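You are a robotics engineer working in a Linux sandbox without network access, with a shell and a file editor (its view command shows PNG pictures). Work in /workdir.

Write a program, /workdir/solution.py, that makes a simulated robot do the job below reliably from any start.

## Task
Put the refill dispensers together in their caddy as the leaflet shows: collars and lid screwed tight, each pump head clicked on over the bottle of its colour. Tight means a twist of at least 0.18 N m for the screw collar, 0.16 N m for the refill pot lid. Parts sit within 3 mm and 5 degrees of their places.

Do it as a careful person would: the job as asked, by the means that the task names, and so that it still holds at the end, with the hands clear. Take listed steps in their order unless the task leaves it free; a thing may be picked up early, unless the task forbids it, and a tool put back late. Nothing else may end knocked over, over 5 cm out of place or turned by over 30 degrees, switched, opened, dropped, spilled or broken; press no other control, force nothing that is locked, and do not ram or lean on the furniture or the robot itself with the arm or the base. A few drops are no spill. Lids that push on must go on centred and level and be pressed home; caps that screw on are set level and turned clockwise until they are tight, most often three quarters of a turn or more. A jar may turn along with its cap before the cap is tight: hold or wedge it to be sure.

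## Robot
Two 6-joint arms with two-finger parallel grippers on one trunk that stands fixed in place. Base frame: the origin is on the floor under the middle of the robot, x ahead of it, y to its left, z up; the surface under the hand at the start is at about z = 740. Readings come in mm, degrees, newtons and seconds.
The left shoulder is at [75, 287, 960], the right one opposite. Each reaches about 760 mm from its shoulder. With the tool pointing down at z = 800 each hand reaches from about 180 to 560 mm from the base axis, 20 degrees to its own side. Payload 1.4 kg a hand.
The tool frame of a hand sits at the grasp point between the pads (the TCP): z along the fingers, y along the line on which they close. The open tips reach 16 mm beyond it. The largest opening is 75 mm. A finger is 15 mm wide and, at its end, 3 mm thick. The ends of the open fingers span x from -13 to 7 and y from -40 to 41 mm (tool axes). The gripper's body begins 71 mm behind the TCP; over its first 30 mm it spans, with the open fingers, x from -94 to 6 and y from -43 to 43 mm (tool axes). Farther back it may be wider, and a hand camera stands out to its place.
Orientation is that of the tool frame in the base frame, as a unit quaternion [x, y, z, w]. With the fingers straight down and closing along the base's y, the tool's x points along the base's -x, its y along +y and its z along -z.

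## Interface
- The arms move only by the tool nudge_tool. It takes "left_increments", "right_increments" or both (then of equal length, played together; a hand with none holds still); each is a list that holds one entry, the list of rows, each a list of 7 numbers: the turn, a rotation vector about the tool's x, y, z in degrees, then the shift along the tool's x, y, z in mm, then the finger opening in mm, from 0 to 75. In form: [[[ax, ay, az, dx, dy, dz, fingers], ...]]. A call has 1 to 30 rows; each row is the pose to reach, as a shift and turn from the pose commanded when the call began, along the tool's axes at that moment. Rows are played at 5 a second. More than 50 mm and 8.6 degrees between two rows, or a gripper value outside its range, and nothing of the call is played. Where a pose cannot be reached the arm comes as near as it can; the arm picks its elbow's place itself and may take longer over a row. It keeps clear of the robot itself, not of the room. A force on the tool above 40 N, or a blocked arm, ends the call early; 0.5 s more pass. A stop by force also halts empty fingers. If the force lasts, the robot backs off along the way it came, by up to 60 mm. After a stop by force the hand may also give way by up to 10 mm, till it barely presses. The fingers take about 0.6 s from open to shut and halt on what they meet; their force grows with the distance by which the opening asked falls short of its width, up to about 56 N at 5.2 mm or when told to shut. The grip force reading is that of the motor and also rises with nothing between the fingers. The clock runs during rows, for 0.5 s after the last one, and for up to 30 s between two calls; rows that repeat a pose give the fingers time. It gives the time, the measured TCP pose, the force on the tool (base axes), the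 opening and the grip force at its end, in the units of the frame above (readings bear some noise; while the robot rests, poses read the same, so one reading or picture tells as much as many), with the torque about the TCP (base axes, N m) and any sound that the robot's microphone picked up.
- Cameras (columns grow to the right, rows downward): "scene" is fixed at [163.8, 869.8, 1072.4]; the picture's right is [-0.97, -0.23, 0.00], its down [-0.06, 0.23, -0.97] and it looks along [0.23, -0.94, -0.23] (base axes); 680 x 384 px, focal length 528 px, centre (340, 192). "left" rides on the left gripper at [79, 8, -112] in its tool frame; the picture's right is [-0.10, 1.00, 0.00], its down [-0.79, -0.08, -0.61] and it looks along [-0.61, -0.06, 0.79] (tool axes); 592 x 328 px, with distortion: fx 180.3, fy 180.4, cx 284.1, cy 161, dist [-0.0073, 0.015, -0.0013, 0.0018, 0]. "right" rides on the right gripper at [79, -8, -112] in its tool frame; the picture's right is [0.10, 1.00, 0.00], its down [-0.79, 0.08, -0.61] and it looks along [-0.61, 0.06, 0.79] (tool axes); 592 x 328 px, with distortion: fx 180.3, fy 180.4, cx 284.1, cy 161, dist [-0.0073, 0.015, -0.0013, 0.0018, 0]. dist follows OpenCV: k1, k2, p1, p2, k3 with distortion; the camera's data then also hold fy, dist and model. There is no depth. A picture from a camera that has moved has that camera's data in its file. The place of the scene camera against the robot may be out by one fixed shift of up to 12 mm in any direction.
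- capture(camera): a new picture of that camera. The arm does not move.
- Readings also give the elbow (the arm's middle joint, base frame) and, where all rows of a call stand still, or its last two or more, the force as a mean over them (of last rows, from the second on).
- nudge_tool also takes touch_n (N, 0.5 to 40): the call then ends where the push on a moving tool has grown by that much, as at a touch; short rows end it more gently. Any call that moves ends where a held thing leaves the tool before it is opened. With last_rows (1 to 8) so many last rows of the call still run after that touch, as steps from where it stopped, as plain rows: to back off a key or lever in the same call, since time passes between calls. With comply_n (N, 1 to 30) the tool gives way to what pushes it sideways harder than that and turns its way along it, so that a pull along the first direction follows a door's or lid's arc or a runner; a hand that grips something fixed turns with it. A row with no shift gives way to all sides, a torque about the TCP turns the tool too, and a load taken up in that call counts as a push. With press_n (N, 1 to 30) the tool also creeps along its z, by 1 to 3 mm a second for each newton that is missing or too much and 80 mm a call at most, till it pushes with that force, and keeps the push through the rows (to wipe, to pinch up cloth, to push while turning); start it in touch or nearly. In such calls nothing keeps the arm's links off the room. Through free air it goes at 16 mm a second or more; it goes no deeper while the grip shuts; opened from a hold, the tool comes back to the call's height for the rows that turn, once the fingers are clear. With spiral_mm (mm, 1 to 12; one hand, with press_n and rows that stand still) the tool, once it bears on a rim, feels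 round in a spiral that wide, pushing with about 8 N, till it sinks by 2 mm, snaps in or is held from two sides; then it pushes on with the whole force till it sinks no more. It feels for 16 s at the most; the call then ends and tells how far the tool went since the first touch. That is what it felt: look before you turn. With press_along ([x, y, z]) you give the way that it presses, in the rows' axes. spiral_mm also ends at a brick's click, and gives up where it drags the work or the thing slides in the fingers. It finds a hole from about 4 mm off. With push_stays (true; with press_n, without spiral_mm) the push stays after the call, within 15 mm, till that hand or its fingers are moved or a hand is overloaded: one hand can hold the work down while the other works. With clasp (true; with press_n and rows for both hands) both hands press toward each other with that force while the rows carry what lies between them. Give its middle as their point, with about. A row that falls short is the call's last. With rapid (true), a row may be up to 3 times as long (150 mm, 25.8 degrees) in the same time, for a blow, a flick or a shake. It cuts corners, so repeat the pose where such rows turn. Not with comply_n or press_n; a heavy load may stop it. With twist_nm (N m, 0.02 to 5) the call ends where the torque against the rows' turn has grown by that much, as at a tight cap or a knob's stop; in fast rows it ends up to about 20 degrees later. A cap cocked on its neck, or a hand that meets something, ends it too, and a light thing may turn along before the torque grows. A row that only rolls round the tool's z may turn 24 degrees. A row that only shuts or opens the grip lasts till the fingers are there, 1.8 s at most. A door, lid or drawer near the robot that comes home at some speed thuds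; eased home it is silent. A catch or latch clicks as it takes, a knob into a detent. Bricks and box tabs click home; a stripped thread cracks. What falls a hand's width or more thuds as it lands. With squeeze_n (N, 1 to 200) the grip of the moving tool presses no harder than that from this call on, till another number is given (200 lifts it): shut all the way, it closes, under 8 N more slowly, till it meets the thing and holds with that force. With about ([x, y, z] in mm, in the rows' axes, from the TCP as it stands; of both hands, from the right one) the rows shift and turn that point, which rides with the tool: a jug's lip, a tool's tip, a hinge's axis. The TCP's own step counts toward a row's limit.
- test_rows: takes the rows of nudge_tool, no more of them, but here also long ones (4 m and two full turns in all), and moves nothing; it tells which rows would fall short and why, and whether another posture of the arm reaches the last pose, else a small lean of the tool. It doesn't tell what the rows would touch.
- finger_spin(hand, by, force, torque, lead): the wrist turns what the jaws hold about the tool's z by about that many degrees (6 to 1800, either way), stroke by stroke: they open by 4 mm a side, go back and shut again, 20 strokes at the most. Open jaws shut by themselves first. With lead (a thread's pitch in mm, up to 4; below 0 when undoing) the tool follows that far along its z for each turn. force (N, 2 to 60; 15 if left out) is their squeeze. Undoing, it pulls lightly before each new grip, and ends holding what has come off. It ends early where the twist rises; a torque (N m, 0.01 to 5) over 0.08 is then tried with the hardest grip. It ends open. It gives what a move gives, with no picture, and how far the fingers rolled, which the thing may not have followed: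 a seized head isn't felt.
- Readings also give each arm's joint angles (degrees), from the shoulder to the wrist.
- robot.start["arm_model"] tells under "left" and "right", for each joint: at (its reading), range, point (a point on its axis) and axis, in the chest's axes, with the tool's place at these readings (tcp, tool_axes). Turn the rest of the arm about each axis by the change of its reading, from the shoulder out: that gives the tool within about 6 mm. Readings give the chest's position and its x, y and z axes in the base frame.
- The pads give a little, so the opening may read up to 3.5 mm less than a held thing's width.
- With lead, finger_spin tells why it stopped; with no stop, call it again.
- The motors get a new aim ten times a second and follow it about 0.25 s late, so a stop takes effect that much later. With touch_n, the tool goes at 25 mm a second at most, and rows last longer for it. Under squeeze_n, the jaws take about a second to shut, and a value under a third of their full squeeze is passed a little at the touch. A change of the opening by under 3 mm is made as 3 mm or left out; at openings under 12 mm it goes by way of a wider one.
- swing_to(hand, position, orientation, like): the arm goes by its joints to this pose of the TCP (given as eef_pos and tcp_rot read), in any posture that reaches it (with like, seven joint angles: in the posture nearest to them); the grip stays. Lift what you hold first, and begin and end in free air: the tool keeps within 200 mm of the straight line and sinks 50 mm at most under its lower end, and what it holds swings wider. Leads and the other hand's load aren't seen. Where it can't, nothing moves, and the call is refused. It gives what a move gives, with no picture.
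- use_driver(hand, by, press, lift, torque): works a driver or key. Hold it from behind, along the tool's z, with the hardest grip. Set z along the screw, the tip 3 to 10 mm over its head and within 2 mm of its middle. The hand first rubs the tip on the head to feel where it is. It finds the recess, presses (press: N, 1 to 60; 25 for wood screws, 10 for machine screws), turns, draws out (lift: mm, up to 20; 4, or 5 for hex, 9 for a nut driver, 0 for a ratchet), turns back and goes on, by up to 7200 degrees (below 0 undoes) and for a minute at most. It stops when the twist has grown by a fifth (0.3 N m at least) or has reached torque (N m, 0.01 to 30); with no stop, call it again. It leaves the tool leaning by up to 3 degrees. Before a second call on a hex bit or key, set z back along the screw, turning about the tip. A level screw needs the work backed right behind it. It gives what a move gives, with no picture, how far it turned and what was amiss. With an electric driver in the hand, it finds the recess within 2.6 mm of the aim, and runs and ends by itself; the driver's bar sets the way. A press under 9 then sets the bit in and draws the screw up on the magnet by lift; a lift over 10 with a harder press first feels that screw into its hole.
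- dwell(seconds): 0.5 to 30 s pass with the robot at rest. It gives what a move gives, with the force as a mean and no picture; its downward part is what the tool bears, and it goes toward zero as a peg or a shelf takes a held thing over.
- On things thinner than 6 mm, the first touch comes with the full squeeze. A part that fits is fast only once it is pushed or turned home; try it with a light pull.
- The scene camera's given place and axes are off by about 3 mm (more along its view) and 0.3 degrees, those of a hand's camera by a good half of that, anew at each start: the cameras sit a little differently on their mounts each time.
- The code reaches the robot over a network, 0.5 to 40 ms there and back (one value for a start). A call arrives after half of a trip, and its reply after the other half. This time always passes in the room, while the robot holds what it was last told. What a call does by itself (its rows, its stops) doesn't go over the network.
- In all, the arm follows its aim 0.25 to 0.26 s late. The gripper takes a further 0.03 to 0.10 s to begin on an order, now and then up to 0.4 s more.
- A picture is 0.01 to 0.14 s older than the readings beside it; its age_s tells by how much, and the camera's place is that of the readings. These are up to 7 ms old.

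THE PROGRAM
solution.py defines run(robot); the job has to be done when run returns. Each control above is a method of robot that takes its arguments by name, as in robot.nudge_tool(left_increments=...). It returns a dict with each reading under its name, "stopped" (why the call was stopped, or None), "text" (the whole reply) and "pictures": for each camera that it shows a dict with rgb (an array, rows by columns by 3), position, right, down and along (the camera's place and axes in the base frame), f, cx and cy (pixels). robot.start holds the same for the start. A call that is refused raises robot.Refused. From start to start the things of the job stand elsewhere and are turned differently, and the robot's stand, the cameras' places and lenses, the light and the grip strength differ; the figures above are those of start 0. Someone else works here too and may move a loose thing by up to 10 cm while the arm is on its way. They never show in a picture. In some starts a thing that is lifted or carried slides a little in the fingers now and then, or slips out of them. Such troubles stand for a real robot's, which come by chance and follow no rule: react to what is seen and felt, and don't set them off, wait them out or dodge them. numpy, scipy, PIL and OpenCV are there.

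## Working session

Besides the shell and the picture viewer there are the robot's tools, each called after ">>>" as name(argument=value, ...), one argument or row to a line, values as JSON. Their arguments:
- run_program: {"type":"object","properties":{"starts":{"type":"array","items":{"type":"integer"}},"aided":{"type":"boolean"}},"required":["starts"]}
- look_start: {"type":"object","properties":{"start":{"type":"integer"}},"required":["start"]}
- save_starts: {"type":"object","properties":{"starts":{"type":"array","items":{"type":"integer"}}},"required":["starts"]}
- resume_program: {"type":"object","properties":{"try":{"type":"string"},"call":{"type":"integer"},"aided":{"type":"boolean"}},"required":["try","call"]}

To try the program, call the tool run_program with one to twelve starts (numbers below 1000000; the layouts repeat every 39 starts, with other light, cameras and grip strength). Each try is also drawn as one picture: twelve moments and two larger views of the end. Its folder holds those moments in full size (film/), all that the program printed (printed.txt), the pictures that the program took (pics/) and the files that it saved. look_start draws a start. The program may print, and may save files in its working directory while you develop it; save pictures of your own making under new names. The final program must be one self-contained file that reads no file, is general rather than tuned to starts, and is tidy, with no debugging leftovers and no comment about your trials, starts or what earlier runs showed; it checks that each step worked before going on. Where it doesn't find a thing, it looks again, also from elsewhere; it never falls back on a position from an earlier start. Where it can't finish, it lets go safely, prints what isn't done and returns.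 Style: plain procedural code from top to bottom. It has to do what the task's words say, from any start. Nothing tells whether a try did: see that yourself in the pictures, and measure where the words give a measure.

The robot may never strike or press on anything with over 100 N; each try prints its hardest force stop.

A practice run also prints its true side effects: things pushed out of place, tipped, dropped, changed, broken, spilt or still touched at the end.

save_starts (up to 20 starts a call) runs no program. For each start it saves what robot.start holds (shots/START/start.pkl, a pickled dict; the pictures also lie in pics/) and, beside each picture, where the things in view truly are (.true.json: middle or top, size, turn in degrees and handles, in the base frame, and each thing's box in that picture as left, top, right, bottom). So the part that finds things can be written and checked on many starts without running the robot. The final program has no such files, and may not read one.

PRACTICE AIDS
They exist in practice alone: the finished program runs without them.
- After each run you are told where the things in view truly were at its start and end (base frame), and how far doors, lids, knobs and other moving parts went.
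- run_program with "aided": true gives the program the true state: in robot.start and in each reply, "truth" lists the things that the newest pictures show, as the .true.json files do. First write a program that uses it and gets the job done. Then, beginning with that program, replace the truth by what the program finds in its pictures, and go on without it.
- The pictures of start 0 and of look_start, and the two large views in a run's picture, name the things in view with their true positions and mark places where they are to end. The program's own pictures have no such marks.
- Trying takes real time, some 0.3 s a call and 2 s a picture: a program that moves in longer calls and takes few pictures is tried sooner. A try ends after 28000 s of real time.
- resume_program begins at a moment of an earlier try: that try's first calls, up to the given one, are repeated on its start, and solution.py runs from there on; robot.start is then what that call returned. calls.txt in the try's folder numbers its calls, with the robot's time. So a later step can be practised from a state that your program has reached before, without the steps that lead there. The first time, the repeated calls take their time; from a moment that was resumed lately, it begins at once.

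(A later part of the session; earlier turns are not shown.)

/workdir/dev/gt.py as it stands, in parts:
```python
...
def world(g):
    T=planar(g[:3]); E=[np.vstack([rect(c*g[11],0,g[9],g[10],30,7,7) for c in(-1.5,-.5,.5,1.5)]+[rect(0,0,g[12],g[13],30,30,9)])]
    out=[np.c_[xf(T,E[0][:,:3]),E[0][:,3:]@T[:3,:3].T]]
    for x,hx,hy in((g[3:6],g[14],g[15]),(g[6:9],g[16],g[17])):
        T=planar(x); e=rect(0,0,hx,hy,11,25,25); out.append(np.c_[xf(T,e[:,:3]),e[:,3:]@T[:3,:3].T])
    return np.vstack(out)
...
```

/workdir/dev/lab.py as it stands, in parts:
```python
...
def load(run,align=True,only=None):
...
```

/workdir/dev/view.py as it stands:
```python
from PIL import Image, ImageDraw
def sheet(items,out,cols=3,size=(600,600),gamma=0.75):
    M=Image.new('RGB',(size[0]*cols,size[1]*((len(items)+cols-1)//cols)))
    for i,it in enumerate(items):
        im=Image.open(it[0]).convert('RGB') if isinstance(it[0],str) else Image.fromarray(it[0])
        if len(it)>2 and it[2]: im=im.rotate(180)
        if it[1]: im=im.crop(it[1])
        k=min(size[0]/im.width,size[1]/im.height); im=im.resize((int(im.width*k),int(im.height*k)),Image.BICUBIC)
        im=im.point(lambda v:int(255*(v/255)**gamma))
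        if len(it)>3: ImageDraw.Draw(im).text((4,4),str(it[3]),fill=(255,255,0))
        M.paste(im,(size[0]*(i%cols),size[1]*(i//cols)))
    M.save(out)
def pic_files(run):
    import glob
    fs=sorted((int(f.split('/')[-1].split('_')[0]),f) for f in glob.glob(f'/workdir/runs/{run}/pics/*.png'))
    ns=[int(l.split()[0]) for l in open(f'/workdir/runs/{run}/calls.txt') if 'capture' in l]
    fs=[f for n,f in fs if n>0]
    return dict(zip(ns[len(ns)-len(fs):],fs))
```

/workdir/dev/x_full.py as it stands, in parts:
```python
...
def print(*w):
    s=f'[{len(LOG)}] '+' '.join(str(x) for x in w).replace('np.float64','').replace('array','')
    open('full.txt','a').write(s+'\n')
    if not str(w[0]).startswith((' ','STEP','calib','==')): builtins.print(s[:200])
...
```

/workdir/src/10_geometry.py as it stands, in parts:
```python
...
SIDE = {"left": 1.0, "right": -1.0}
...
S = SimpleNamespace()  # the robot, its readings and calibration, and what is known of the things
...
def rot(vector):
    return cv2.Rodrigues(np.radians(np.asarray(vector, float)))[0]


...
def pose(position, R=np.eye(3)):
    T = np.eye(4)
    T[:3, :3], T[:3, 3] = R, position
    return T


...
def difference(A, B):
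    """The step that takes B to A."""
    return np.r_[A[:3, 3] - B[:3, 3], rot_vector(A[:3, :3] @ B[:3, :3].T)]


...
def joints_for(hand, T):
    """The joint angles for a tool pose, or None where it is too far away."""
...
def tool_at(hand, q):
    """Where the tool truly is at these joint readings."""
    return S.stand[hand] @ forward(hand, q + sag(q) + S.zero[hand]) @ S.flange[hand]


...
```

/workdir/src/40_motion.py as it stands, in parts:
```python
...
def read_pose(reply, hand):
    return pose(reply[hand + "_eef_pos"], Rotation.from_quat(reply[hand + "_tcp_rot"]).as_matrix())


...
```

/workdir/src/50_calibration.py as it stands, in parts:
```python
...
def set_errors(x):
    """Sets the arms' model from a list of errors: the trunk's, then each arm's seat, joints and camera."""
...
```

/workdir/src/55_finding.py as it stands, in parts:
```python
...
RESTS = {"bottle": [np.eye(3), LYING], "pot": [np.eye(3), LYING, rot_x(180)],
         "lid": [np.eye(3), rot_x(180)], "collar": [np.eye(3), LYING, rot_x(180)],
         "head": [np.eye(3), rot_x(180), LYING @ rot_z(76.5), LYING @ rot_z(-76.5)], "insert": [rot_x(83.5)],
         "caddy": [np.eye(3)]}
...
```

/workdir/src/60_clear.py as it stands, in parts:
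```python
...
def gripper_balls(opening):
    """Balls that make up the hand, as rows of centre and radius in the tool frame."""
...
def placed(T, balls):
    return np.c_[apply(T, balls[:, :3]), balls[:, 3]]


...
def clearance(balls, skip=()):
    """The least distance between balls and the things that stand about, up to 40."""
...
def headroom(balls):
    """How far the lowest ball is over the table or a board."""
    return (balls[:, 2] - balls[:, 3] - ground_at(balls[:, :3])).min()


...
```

```bash
cd /workdir && export OMP_NUM_THREADS=1 && cat > tmp/k.py <<'E'
"""picks: tool against the thing, call by call"""
exec(open('/workdir/dev/lab.py').read()); exec(open('/workdir/dev/world.py').read())
run=sys.argv[1]; D=pickle.load(open(f'/workdir/runs/{run}/log.pkl','rb')); S.zero={};S.stand={};S.flange={}; set_errors(D['errors'])
S.things=[t for t in D['things'] if t.kind not in RESTS]
C={h:read_pose(D['start'],h) for h in SIDE}; want=[tuple(map(int,a.split('-'))) for a in sys.argv[2:]]
for l in D['log']:
    if l['call']!='nudge_tool': continue
    h=[k for k in l['args'] if 'incr' in k][0].split('_')[0]; rows=np.array(l['args'][h+'_increments'][0]); r=rows[-1]
    C[h]=C[h]@pose(r[3:6],rot(r[:3])); M=read_pose(l,h)
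    if l['stopped']: C[h]=M
    if any(a<=l['n']<=b for a,b in want):
        T=tool_at(h,np.delete(l[h+'_joint angles'],2)); B=placed(T,gripper_balls(round(l[h+'_width'])))
        print(l['n'],h[0],'tool',T[:3,3].round(1),'lag',difference(M,C[h]).round(1),'F',l[h+'_wrist_force'],'w',l[h+'_width'],'headroom',round(headroom(B),1),'clear',round(clearance(B),1))
E
python3 tmp/k.py 026_start39 487-491 503-505 517-519; python3 tmp/k.py 026_start42 533-535 546-548;  python3 tmp/k.py 026_start49 586-588 729-732 772-775; python3 tmp/k.py 026_start55 582-585 686-689 792-795; python3 tmp/k.py 026_start69 589-592 643-646; grep -h calibration runs/026*/full.txt | cut -c120-
```

```text
487 r tool [ 508.5 -310.8  770.4] lag [-2.2 -4.5  4.3 -0.2 -0.4 -1. ] F [-0.1, -0.1, 1.1] w 46.9 headroom 13.6 clear 15.4
489 r tool [ 508.3 -311.   758.4] lag [-4.1 -3.8  3.1 -0.3 -0.3 -0.8] F [2.7, -0.7, 0.9] w 46.9 headroom 1.5 clear 16.0
490 r tool [ 507.3 -311.2  757.3] lag [-3.5 -3.6  2.  -0.1 -0.4 -0.7] F [-2.5, -0.5, 0.7] w 46.9 headroom 0.5 clear 16.3
491 r tool [ 507.  -311.5  757.4] lag [-3.5 -2.8  1.8  0.1 -0.3 -0.7] F [-3.6, 0.5, 1.1] w 46.9 headroom 0.5 clear 16.1
503 r tool [ 506.4 -312.9  757.8] lag [-5.3 -3.9  1.9  0.2  0.1 -0.9] F [-3.1, -0.5, 0.2] w 47.2 headroom 1.0 clear 23.3
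504 r tool [ 507.6 -312.1  758.2] lag [-2.6 -3.3  2.5  0.2 -0.3 -1. ] F [-3.2, -0.7, 0.3] w 47.2 headroom 1.4 clear 22.3
505 r tool [ 507.6 -312.1  758.2] lag [-2.4 -3.   2.5  0.1 -0.3 -0.8] F [-1.1, -1.1, 0.4] w 47.2 headroom 1.4 clear 22.2
517 r tool [ 508.1 -312.8  757.5] lag [-4.8 -4.3  2.  -0.1 -0.  -0.8] F [-3.9, 0.2, 0.7] w 46.9 headroom 0.7 clear 17.3
518 r tool [ 507.5 -312.1  757.2] lag [-3.1 -3.9  1.8 -0.1 -0.3 -0.7] F [-3.4, 0.6, -0.1] w 46.9 headroom 0.3 clear 16.8
519 r tool [ 507.5 -312.1  757.2] lag [-3.7 -3.7  2.  -0.1 -0.2 -0.8] F [-0.8, 0.6, 0.0] w 46.9 headroom 0.3 clear 16.8
533 r tool [ 559.9 -304.3  759.9] lag [-4.8 -3.4  4.1 -0.3  0.1 -0.9] F [-4.9, -0.8, 2.3] w 46.9 headroom 2.6 clear 22.9
534 r tool [ 559.9 -304.3  760.7] lag [-3.  -3.3  4.4 -0.3 -0.6 -0.9] F [-1.7, -0.6, 2.3] w 47.1 headroom 3.4 clear 22.4
535 r tool [ 559.8 -304.3  760.3] lag [-3.1 -3.4  4.4 -0.3 -0.7 -0.9] F [-3.6, 0.3, 2.1] w 47.1 headroom 3.0 clear 22.3
546 r tool [ 559.  -305.7  760. ] lag [-5.4 -3.   4.2  0.1  0.1 -1. ] F [-4.8, -0.1, 2.6] w 46.9 headroom 2.6 clear 15.5
547 r tool [ 559.3 -305.7  760.4] lag [-3.7 -3.3  4.3  0.1 -0.5 -0.9] F [-4.4, -0.4, 2.0] w 47.1 headroom 3.1 clear 15.4
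548 r tool [ 559.3 -305.7  760.4] lag [-3.7 -3.2  4.3  0.1 -0.5 -0.9] F [-4.6, -0.4, 1.8] w 47.1 headroom 3.1 clear 15.4
586 r tool [ 604.8 -384.7  760.3] lag [-2.3 -3.4  3.9  0.1 -0.2 -0.7] F [-8.2, -1.4, 2.0] w 46.8 headroom 2.9 clear 8.9
587 r tool [ 604.1 -385.6  759.9] lag [-0.8 -5.2  4.8 -0.4 -0.7 -0.8] F [-5.8, 0.3, 0.0] w 46.8 headroom 2.5 clear 8.2
588 r tool [ 604.2 -385.6  760.3] lag [-0.8 -5.2  4.9 -0.4 -0.7 -0.8] F [-1.4, -1.3, 1.2] w 46.8 headroom 2.9 clear 8.2
730 r tool [ 359.5 -369.7  771. ] lag [-7.5  1.1  7.3  0.5  0.2 -0.5] F [-3.8, 0.7, 4.3] w 34.9 headroom 5.7 clear 40.0
731 r tool [ 359.3 -369.4  771.4] lag [-7.4  1.2  7.4  0.6  0.6 -0.7] F [-2.8, 0.9, 4.3] w 34.9 headroom 6.1 clear 40.0
732 r tool [ 359.9 -369.7  771.2] lag [-7.1  1.3  7.1  0.8  0.9 -0.9] F [-3.8, 0.4, 4.6] w 34.9 headroom 5.9 clear 40.0
773 r tool [ 360.6 -368.4  768. ] lag [-6.  -0.8  2.7  0.1  0.2 -0.5] F [-4.9, -0.4, 6.8] w 34.6 headroom 2.9 clear 40.0
774 r tool [ 360.8 -367.7  768. ] lag [-6.1 -1.   3.  -0.4  0.1 -0.7] F [-3.3, 0.5, 5.6] w 34.6 headroom 2.9 clear 40.0
775 r tool [ 360.2 -368.7  767.8] lag [-6.1 -1.6  3.3 -0.5  0.  -0.8] F [-4.1, 0.1, 6.0] w 34.6 headroom 2.7 clear 40.0
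582 r tool [ 567.5 -190.4  758.3] lag [-2.1 -2.   2.3 -0.4  0.2 -0.1] F [-3.4, -0.8, 0.9] w 34.8 headroom 2.2 clear 14.0
583 r tool [ 566.5 -189.6  756.9] lag [-1.  -1.3  1.  -0.4  0.1 -0.3] F [-4.9, -0.7, -0.7] w 34.8 headroom 0.8 clear 13.9
584 r tool [ 566.7 -189.6  755.3] lag [-2.6 -1.6 -1.6 -0.3  0.1 -0.3] F [-0.9, -0.5, -0.6] w 34.8 headroom -0.8 clear 13.3
585 r tool [ 565.8 -190.7  756.1] lag [-2.  -1.7  0.  -0.3 -0.  -0.3] F [-4.8, -1.9, -0.4] w 34.8 headroom -0.1 clear 12.9
687 r tool [ 272.  -195.4  758. ] lag [-2.4 -0.8  1.8  0.1  0.3 -0.7] F [-0.9, -1.0, 0.5] w 50.8 headroom 0.9 clear 24.4
688 r tool [ 271.4 -195.1  758.3] lag [-2.  -1.1  1.1  0.1 -0.  -0.7] F [1.1, -0.7, -0.1] w 50.8 headroom 1.2 clear 23.9
689 r tool [ 271.  -195.8  757.6] lag [-2.5 -1.4  0.5  0.1  0.1 -0.6] F [-1.5, -0.3, 0.6] w 50.8 headroom 0.5 clear 23.6
793 r tool [ 381.9 -175.4  760.5] lag [-1.1 -1.4 -3.9 -0.6  0.2 -0. ] F [-0.7, -0.5, 1.9] w 51.6 headroom -3.9 clear 40.0
794 r tool [ 381.9 -175.4  760.5] lag [-0.4 -1.5 -6.8 -0.5 -0.   0.2] F [0.1, 0.1, -0.6] w 51.6 headroom -3.9 clear 40.0
795 r tool [ 380.9 -175.3  760.3] lag [-1.4 -1.5 -7.2 -0.6  0.2  0.2] F [-0.2, -0.2, -2.1] w 51.6 headroom -4.2 clear 40.0
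590 r tool [ 378.2 -272.4  764.8] lag [-4.3 -1.6  0.1 -0.   0.2 -0.7] F [-5.5, 0.2, 2.0] w 34.9 headroom 0.7 clear 28.5
591 r tool [ 378.2 -272.7  764.9] lag [-2.1 -1.2  0.1  0.  -0.3 -0.9] F [0.5, 0.3, 0.4] w 34.9 headroom 0.9 clear 28.6
592 r tool [ 378.2 -272.7  764.9] lag [-2.1 -1.2  0.1  0.  -0.3 -0.9] F [0.0, -0.2, 1.5] w 34.9 headroom 0.9 clear 28.6
644 r tool [ 609.4 -305.5  757.5] lag [-2.1 -4.4  1.5  0.2 -0.2 -0.6] F [-10.6, -2.8, 0.9] w 52.1 headroom 1.2 clear 11.6
645 r tool [ 609.2 -304.9  758.2] lag [-2.3 -4.1  1.8 -0.1 -0.4 -0.6] F [-15.5, -6.2, 1.3] w 52.1 headroom 1.9 clear 12.2
646 r tool [ 610.7 -305.3  759.4] lag [-0.7 -4.9  3.6 -0.1 -0.7 -0.7] F [-5.0, -2.0, 1.3] w 52.1 headroom 3.1 clear 11.4
0.92 0.93 0.29 0.49 0.56 0.25 0.43 1.32 0.62 0.38 1.12 0.57 0.91 1.64 0.94 0.43]
r'] [0.55 0.99 0.43 0.93 0.57 0.41 0.59 0.4  1.3  0.51 0.59 0.79 2.28 1.   0.34 0.91 0.58 0.83 1.49 0.83 0.72]
r', 'r', 'r'] [1.18 0.79 0.91 0.95 0.64 0.53 2.14 0.53 0.61 0.48 0.79 0.24 0.49 0.52 2.09 1.11 0.8  7.5  0.69 1.25 0.95 0.72 0.61]
r'] [ 0.57  0.84  0.63  0.77  1.3   0.8   1.26  0.86 47.18  0.68  0.88  0.72  1.21  1.11  0.51  0.85  0.73  0.67  0.92  0.7   0.62]
r', 'r'] [0.69 0.55 0.46 0.39 0.64 0.79 0.74 0.94 0.59 0.93 0.72 0.56 0.7  2.19 0.75 0.37 0.63 0.52 0.79 1.1  0.79 0.77]
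r', 'r'] [0.4  0.39 0.67 0.26 0.49 0.7  0.58 0.94 0.66 0.84 0.69 0.62 0.59 1.71 0.72 0.37 0.8  0.77 0.48 1.2  0.37 0.65]
r', 'r', 'r'] [1.28 1.05 1.02 0.95 0.37 0.58 0.62 0.68 0.61 0.67 1.08 0.77 0.54 0.45 1.79 0.62 0.36 1.39 1.32 0.53 1.27 3.87 1.45]
r', 'r'] [1.06 1.5  1.01 0.89 0.75 0.51 1.09 0.78 1.99 0.94 0.35 0.45 0.81 1.23 0.95 0.59 4.83 0.94 0.82 0.96 0.6  0.43]
```

```bash
cd /workdir && export OMP_NUM_THREADS=1 && cat > tmp/l.py <<'E'
exec(open('/workdir/dev/lab.py').read())
for run in sys.argv[2:]:
    D=pickle.load(open(f'/workdir/runs/{run}/log.pkl','rb')); C={h:read_pose(D['start'],h) for h in SIDE}; R={h:[] for h in SIDE}
    for l in D['log']:
        if l['call']!='nudge_tool': continue
        h=[k for k in l['args'] if 'incr' in k][0].split('_')[0]; rows=np.array(l['args'][h+'_increments'][0]); r=rows[-1]
        C[h]=C[h]@pose(r[3:6],rot(r[:3])); M=read_pose(l,h)
        if l['stopped']: C[h]=M; R[h].append([l['n']]+[np.nan]*12); continue
        q=joints_for(h,C[h])
        R[h].append([l['n'],*difference(M,C[h]),*(joints_for(h,M)-q)])
    for h in SIDE:
        A=np.array(R[h]); k=int(sys.argv[1]); print(run,h)
        for i in range(0,len(A),k): print('  ',int(A[i,0]),np.nanmedian(A[i:i+k,1:7],0),np.nanmedian(A[i:i+k,7:],0),'stop' if np.isnan(A[i:i+k]).any() else '')
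E
python3 tmp/l.py 14 026_start39
```

```text
026_start39 left
   1 [ 0.1   0.12 -0.32 -0.03  0.1  -0.27] [-0.06  0.03 -0.06  0.15 -0.12 -0.07] 
   43 [-0.13  0.27  0.7  -0.05 -0.   -0.17] [-0.05 -0.11 -0.03  0.19 -0.06 -0.16] 
   103 [ 0.58 -0.1   0.46 -0.08  0.08 -0.12] [ 0.   -0.08 -0.13  0.06 -0.13 -0.05] 
   125 [-0.62  0.98 -0.02  0.22  0.11  0.04] [ 0.02 -0.19  0.25 -0.03  0.15  0.04] 
   142 [-0.34  0.98  0.46  0.03  0.   -0.04] [-0.05 -0.28  0.24 -0.08  0.01 -0.05] 
   157 [-0.54  0.86 -2.55  0.43  0.47  0.12] [-0.06  0.59 -0.32  0.34 -0.07  0.06] 
   174 [-0.1   0.2   1.69  0.02  0.23  0.01] [ 0.04 -0.09 -0.    0.26 -0.03  0.03] 
   195 [-0.09  0.22  1.97 -0.05 -0.18 -0.06] [-0.03 -0.27 -0.01 -0.02 -0.1  -0.07] 
   217 [-0.24  0.63  1.31  0.12 -0.03 -0.05] [-0.03 -0.08 -0.08  0.16 -0.12 -0.07] 
   337 [-0.72  0.93  0.26 -0.09  0.1   0.11] [-0.02 -0.4   0.52 -0.03 -0.17  0.01] 
   357 [-1.18  0.53  2.37 -0.34 -0.03 -0.03] [ 0.   -0.63  0.51 -0.3  -0.2  -0.03] 
   374 [-0.39 -0.    0.75 -0.01 -0.04 -0.03] [ 0.01 -0.1   0.01 -0.03  0.    0.01] 
   388 [-1.73  0.14  0.41 -0.18  0.2  -0.01] [ 0.01 -0.29  0.43 -0.17 -0.27 -0.02] stop
   402 [ 0.72 -0.47  1.52 -0.03 -0.06  0.19] [-0.03 -0.2  -0.71  0.13  0.03  0.16] 
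026_start39 right
   2 [-0.08 -0.07 -0.36 -0.03  0.07 -0.05] [-0.02 -0.03  0.17 -0.1   0.05  0.05] 
   56 [-0.19 -0.25  1.59  0.04 -0.05  0.17] [ 0.03 -0.16  0.1  -0.01 -0.02 -0.11] 
   79 [-0.1  -0.07 -1.31 -0.11  0.18  0.02] [ 0.02  0.25  0.07  0.06 -0.02  0.03] 
   251 [0.08 0.25 0.12 0.08 0.02 0.05] [ 0.01  0.02 -0.05 -0.05 -0.11 -0.07] 
   268 [-0.2   0.15  0.69  0.01 -0.    0.13] [-0.   -0.18  0.13  0.04 -0.08 -0.11] 
   290 [ 0.42  0.3   0.81  0.07 -0.18 -0.  ] [ 0.02 -0.21 -0.03 -0.2   0.06  0.02] 
   310 [-0.14  0.17 -0.05 -0.2   0.08  0.08] [ 0.03  0.09 -0.11  0.06  0.03  0.04] 
   328 [ 1.75 -0.07  2.13 -0.11 -0.3   0.05] [ 0.   -0.15 -0.   -0.08  0.21 -0.05] 
   421 [ 0.11 -0.35  0.25 -0.13 -0.38  0.14] [ 0.03 -0.27  0.34 -0.26  0.36 -0.1 ] 
   440 [ 0.44 -0.31 -0.03 -0.12 -0.24 -0.07] [ 0.03 -0.04  0.11 -0.19  0.13 -0.01] 
   456 [-0.18  0.41  0.56  0.06 -0.07  0.26] [ 0.07 -0.1   0.08 -0.12 -0.01 -0.18] 
   470 [-0.86 -0.43  1.28 -0.21 -0.12  0.23] [-0.06 -0.34  0.19  0.21  0.01 -0.18] stop
   487 [-3.2  -3.18  1.96 -0.15 -0.29 -0.8 ] [-0.35 -1.11  1.45 -0.68  0.04  0.43] 
   506 [-3.12 -2.23 -1.02 -0.14  0.25 -0.61] [-0.25 -0.27  1.18 -0.65  0.13  0.31] 
   526 [-3.1  -3.06  1.75 -0.29 -0.09 -0.68] [-0.28 -1.07  1.55 -0.4   0.32  0.32] 
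   546 [-2.95 -1.93  0.23 -0.25 -0.17 -0.53] [-0.22 -0.59  1.67 -0.79  0.35  0.26] 
```

```bash
cd /workdir && export OMP_NUM_THREADS=1 && cat > tmp/m.py <<'E'
exec(open('/workdir/dev/lab.py').read())
for run in sys.argv[1:]:
    D=pickle.load(open(f'/workdir/runs/{run}/log.pkl','rb'))
    for l in D['log']:
        if l['call']=='nudge_tool' and l['stopped']: print(run,l['n'],l['stopped'],'||',[x for x in l['text'].split('\n') if not x.startswith(('time','left_','right_','chest'))])
E
python3 tmp/m.py 026_start39 026_start55 | cut -c1-900; python3 tmp/k.py 026_start39 468-484;  python3 tmp/l.py 25 023_start9 023_start1| cut -c1-130
```

```text
026_start39 401 stopped in row 28 (left hand): the torque grew by the amount asked; the commanded pose is now the measured one || ["left joints allow a turn about the tool's z of: [120.0, -120.0]", 'stopped in row 28 (left hand): the torque grew by the amount asked; the commanded pose is now the measured one']
026_start39 474 stopped in row 29 (right hand): the torque grew by the amount asked; the commanded pose is now the measured one || ["right joints allow a turn about the tool's z of: [120.0, -120.0]", 'stopped in row 29 (right hand): the torque grew by the amount asked; the commanded pose is now the measured one']
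026_start55 413 stopped in row 28 (right hand): the torque grew by the amount asked; the commanded pose is now the measured one || ["right joints allow a turn about the tool's z of: [120.0, -120.0]", 'stopped in row 28 (right hand): the torque grew by the amount asked; the commanded pose is now the measured one']
026_start55 489 stopped in row 29 (right hand): the torque grew by the amount asked; the commanded pose is now the measured one || ["right joints allow a turn about the tool's z of: [120.0, -120.0]", 'stopped in row 29 (right hand): the torque grew by the amount asked; the commanded pose is now the measured one']
026_start55 566 stopped in row 28 (right hand): the torque grew by the amount asked; the commanded pose is now the measured one || ["right joints allow a turn about the tool's z of: [120.0, -120.0]", 'stopped in row 28 (right hand): the torque grew by the amount asked; the commanded pose is now the measured one']
026_start55 712 stopped in row 2 (right hand): the held thing left the tool; the commanded pose is now the measured one || ["right joints allow a turn about the tool's z of: [90.0, -150.0]", 'stopped in row 2 (right hand): the held thing left the tool; the commanded pose is now the measured one']
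468 r tool [314.7  27.9 849.5] lag [ 0.2  0.3  0.8  0.2 -0.   0.2] F [4.7, 6.1, 0.0] w 29.1 headroom 93.5 clear 40.0
469 r tool [313.1  28.7 849.6] lag [-1.2  0.8  0.7  0.3  0.2  0.3] F [-0.1, -0.5, 1.2] w 41.1 headroom 93.5 clear 40.0
470 r tool [314.5  25.8 846.5] lag [ 0.1 -1.3 -3.1 -0.5  0.2 -0.3] F [4.0, 7.5, 0.4] w 41.1 headroom 90.2 clear 40.0
471 r tool [314.5  26.9 848.2] lag [ 0.6 -2.  -3.4 -0.7  0.2  0. ] F [1.1, 2.3, 0.5] w 41.1 headroom 92.0 clear 40.0
472 r tool [315.   27.5 848.2] lag [ 0.3 -1.7 -3.7 -0.6  0.   0.3] F [0.4, 1.7, -0.5] w 41.1 headroom 92.1 clear 40.0
473 r tool [314.9  27.4 848.3] lag [ 0.6 -1.9 -3.6 -0.5 -0.1  0.2] F [-0.3, -1.5, 0.0] w 29.4 headroom 92.3 clear 40.0
474 r tool [312.9  25.9 847.1] lag [0. 0. 0. 0. 0. 0.] F [0.5, 0.4, 0.1] w 29.4 headroom 91.0 clear 40.0
475 r tool [313.2  26.6 845.5] lag [-0.9  0.9 15.6  0.5 -0.4  1.4] F [-0.7, -1.3, 6.2] w 29.4 headroom 89.3 clear 40.0
476 r tool [313.3  26.2 845.8] lag [-0.9  0.9 15.6  0.5 -0.4  2.1] F [0.1, -1.3, 4.8] w 29.4 headroom 89.7 clear 40.0
477 r tool [313.4  26.3 845.8] lag [-1.1  1.1 15.6  0.4 -0.4  2.3] F [-1.6, -0.5, 5.3] w 29.4 headroom 89.7 clear 40.0
478 r tool [313.1  26.4 845.1] lag [-1.1  1.1 15.6  0.6 -0.2  2.4] F [-1.7, -2.7, 5.2] w 29.4 headroom 89.0 clear 40.0
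479 r tool [313.   26.  846.8] lag [-0.6 -0.2  1.3  0.1  0.   0.2] F [1.6, 0.9, 1.9] w 29.4 headroom 90.7 clear 40.0
480 r tool [313.   26.5 846.7] lag [-0.9  0.2  1.   0.1 -0.1 -0.2] F [0.6, 0.3, 0.7] w 41.4 headroom 90.6 clear 40.0
481 r tool [312.6  26.1 886. ] lag [-0.3 -0.4 -5.4 -0.4  0.4 -0.5] F [-0.5, 0.1, -1.3] w 41.4 headroom 129.9 clear 40.0
483 r tool [ 518.3 -303.6  863.9] lag [-2.  -2.1  4.2 -0.3 -0.2 -0.4] F [0.1, 0.9, 0.4] w 75.0 headroom 106.3 clear 38.5
023_start9 left
   1 [-0.47 -0.44  1.33 -0.09 -0.03 -0.07] [ 0.01 -0.3   0.14 -0.13 -0.08  0.01] 
   77 [-0.92 -0.26 -0.32 -0.08  0.02  0.11] [ 0.06 -0.24  0.27 -0.06 -0.09  0.08] 
   113 [-1.24 -0.64  1.2  -0.07 -0.19  0.  ] [ 0.13 -0.45  0.34 -0.24 -0.    0.1 ] 
   147 [-0.72 -0.35  1.49 -0.12 -0.09 -0.02] [ 0.09 -0.42  0.18 -0.1  -0.06  0.11] 
   186 [-1.02  0.03  1.16  0.01 -0.07 -0.  ] [ 0.07 -0.4   0.29  0.1   0.01  0.11] 
   828 [-0.42  1.72 -0.64  0.01 -0.19 -0.32] [-0.16 -0.21  0.31 -0.37 -0.01 -0.46] 
023_start9 right
   2 [ 0.16  0.06 -0.09 -0.04  0.06 -0.05] [ 0.04 -0.09  0.04 -0.05  0.    0.06] 
   223 [ 0.04  0.54  1.63  0.09 -0.12 -0.  ] [ 0.04 -0.17 -0.16  0.1  -0.03  0.03] 
   260 [ 0.11 -0.31  1.26  0.09 -0.07  0.04] [ 0.   -0.17 -0.23  0.07 -0.02 -0.  ] 
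   294 [-0.25 -0.1   1.57  0.11 -0.03 -0.11] [ 0.01 -0.28  0.11 -0.01 -0.05  0.13] 
   331 [-0.23  0.01 -0.12  0.06  0.07 -0.05] [ 0.02 -0.04  0.01  0.08 -0.08  0.06] 
   356 [-1.95 -0.05  7.58  0.06 -0.17 -0.78] [-0.16 -1.07  0.41  1.31  0.04  0.55] stop
   389 [ 0.71 -0.17 -0.56 -0.    0.14 -0.83] [-0.13  0.01 -0.06 -0.07  0.09  0.73] 
   419 [ 1.29 -0.87 -0.71  0.12  0.24 -0.8 ] [-0.38  0.21  0.07 -0.06 -0.18  0.42] 
   448 [ 1.04 -0.63 -1.88  0.06  0.24 -0.57] [-0.23  0.27 -0.28 -0.09 -0.32  0.38] 
   476 [-0.55 -0.52  0.14  0.18  0.13 -0.19] [-0.17 -0.21 -0.17 -0.08 -0.26  0.01] stop
   506 [-0.85 -1.01  1.48  0.01 -0.36 -0.43] [-0.15 -1.01  1.61 -0.62  0.1   0.23] 
   542 [ 0.36  0.32  0.38  0.21 -0.11 -0.28] [ 0.01 -0.17  0.14 -0.26  0.09  0.42] 
   567 [-0.99 -0.1  -0.71 -0.07 -0.36 -0.58] [ 0.03 -0.32  0.46 -0.49  0.14  0.55] stop
   599 [-0.97  0.58  1.39  0.11 -0.32 -0.45] [ 0.13 -0.51  0.28 -0.38  0.06  0.61] 
   629 [-1.37  0.84 -0.06  0.14 -0.19 -0.47] [ 0.15 -0.4   0.49 -0.23 -0.09  0.63] 
   660 [-0.88  0.41  0.62  0.14 -0.22 -0.48] [ 0.09 -0.56  0.49 -0.33 -0.13  0.51] 
   692 [-1.95  0.34 -1.67 -0.11 -0.15 -0.46] [ 0.39 -0.1   0.55 -0.47  0.48  0.74] 
   726 [-1.16  0.95 -0.07  0.12 -0.32 -0.6 ] [ 0.27 -0.44  0.53 -0.71  0.48  0.71] 
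   756 [-0.38  1.45  0.5   0.02 -0.2  -0.46] [ 0.21 -0.17 -0.04 -0.21  0.32  0.64] 
   789 [ 0.74  0.97 -0.64  0.01 -0.21 -0.44] [ 0.05 -0.04 -0.2  -0.08  0.14  0.6 ] 
   820 [ 0.35  0.04 -1.81 -0.06 -0.14 -0.56] [-0.01  0.14 -0.06 -0.22  0.11  0.51] 
   881 [ 0.31 -0.12 -3.23 -0.17 -0.05 -0.45] [ 0.02  0.35 -0.07 -0.3   0.06  0.48] stop
   906 [ 0.36  1.41  0.51  0.45 -0.18  0.37] [ 0.12 -0.   -0.46  0.09  0.2  -0.34] 
023_start1 left
   1 [ 0.83 -0.1   1.26 -0.13 -0.15 -0.09] [-0.09 -0.29 -0.12  0.16 -0.11 -0.03] 
   76 [ 0.68 -0.9   3.12 -0.19 -0.23  0.03] [-0.04 -0.29 -0.1   0.21 -0.16 -0.02] 
   111 [-0.32 -0.02  1.18 -0.14 -0.03  0.05] [ 0.02 -0.27 -0.01  0.16 -0.05  0.08] 
   146 [ 0.27 -1.17  0.54 -0.25 -0.01 -0.12] [ 0.04 -0.09 -0.   -0.06 -0.17 -0.07] 
   180 [ 0.11  0.2   0.8  -0.12 -0.    0.02] [-0.01 -0.15  0.05 -0.05 -0.05  0.03] 
   214 [ 0.44 -2.28  1.98 -0.41  0.06 -0.17] [ 0.13 -0.04 -0.27  0.25 -0.4  -0.02] 
   717 [ 1.47 -2.91  2.56 -0.7  -0.14 -0.11] [ 0.13 -0.21 -0.33  0.04 -0.54  0.06] 
023_start1 right
   2 [-0.56  0.13  0.68  0.04  0.07 -0.01] [ 0.01 -0.1   0.01  0.1  -0.03  0.03] 
   231 [-0.5   0.74  0.88  0.12  0.05  0.01] [ 0.11 -0.18 -0.06  0.13 -0.11  0.11] 
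   268 [-0.35  2.15  1.66  0.1  -0.24 -0.02] [ 0.12 -0.32  0.08 -0.09 -0.11  0.15] 
   301 [-0.12  0.73  2.2   0.14 -0.11  0.02] [ 0.06 -0.34 -0.01  0.06 -0.05  0.07] 
   336 [-0.81  0.9   0.41  0.18  0.07  0.12] [ 0.14 -0.04 -0.23  0.24 -0.2   0.  ] 
   364 [-0.4  -1.16  3.19  0.02  0.1  -0.36] [-0.07 -0.25 -0.12  0.49  0.01  0.23] stop
   395 [ 0.85  0.21  0.21  0.22  0.06 -0.63] [-0.08  0.03 -0.22 -0.03  0.02  0.57] 
   426 [ 0.63 -0.43 -0.6  -0.04  0.2  -0.69] [-0.08  0.12 -0.27  0.05 -0.17  0.46] stop
   451 [-1.49 -1.13  3.43  0.03 -0.22 -0.56] [-0.22 -1.23  0.27 -0.35  0.08  0.4 ] 
   485 [ 0.47  0.54  0.32  0.09  0.04 -0.66] [-0.03  0.02 -0.37  0.02 -0.01  0.54] 
   513 [-0.83 -0.25  1.16  0.24  0.05 -0.59] [-0.07 -0.47  0.03  0.02 -0.14  0.45] stop
   543 [-2.03 -0.07 -0.65  0.18  0.09 -0.48] [-0.02 -0.25  0.6  -0.53 -0.12  0.58] 
   578 [-0.92  0.42  0.14  0.29 -0.14 -0.59] [-0.11 -0.45  0.54 -0.48 -0.27  0.43] 
   610 [-0.57  0.29  1.56  0.31 -0.09 -0.61] [-0.02 -0.57  0.4  -0.33  0.02  0.51] 
   643 [-0.77  1.01  1.01  0.67 -0.07 -0.42] [-0.01 -0.59  0.9  -0.79 -0.35  0.47] 
   677 [ 1.52  0.15  0.71  0.3  -0.06 -0.49] [-0.1  -0.37  0.04 -0.26 -0.15  0.39] 
   740 [ 0.55  0.29  0.41  0.12  0.03 -0.51] [-0.01  0.01 -0.08 -0.22 -0.09  0.37] 
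   765 [ 0.32  1.44  1.3   0.3  -0.1   0.25] [ 0.15 -0.76 -0.33  0.21  0.13 -0.26] stop
```

```bash
cd /workdir; ls; wc -l src/*.py
```

```text
dev
pics
runs
shots
solution.py
src
src_old1
src_old2
src_old3
start0
tmp
  191 src/10_geometry.py
  155 src/20_shapes.py
  168 src/30_vision.py
   31 src/35_colours.py
  165 src/40_motion.py
  137 src/50_calibration.py
  220 src/55_finding.py
  126 src/60_clear.py
  140 src/62_looking.py
  141 src/65_grips.py
  197 src/70_handling.py
   87 src/75_screwing.py
  248 src/80_job.py
 2006 total
```

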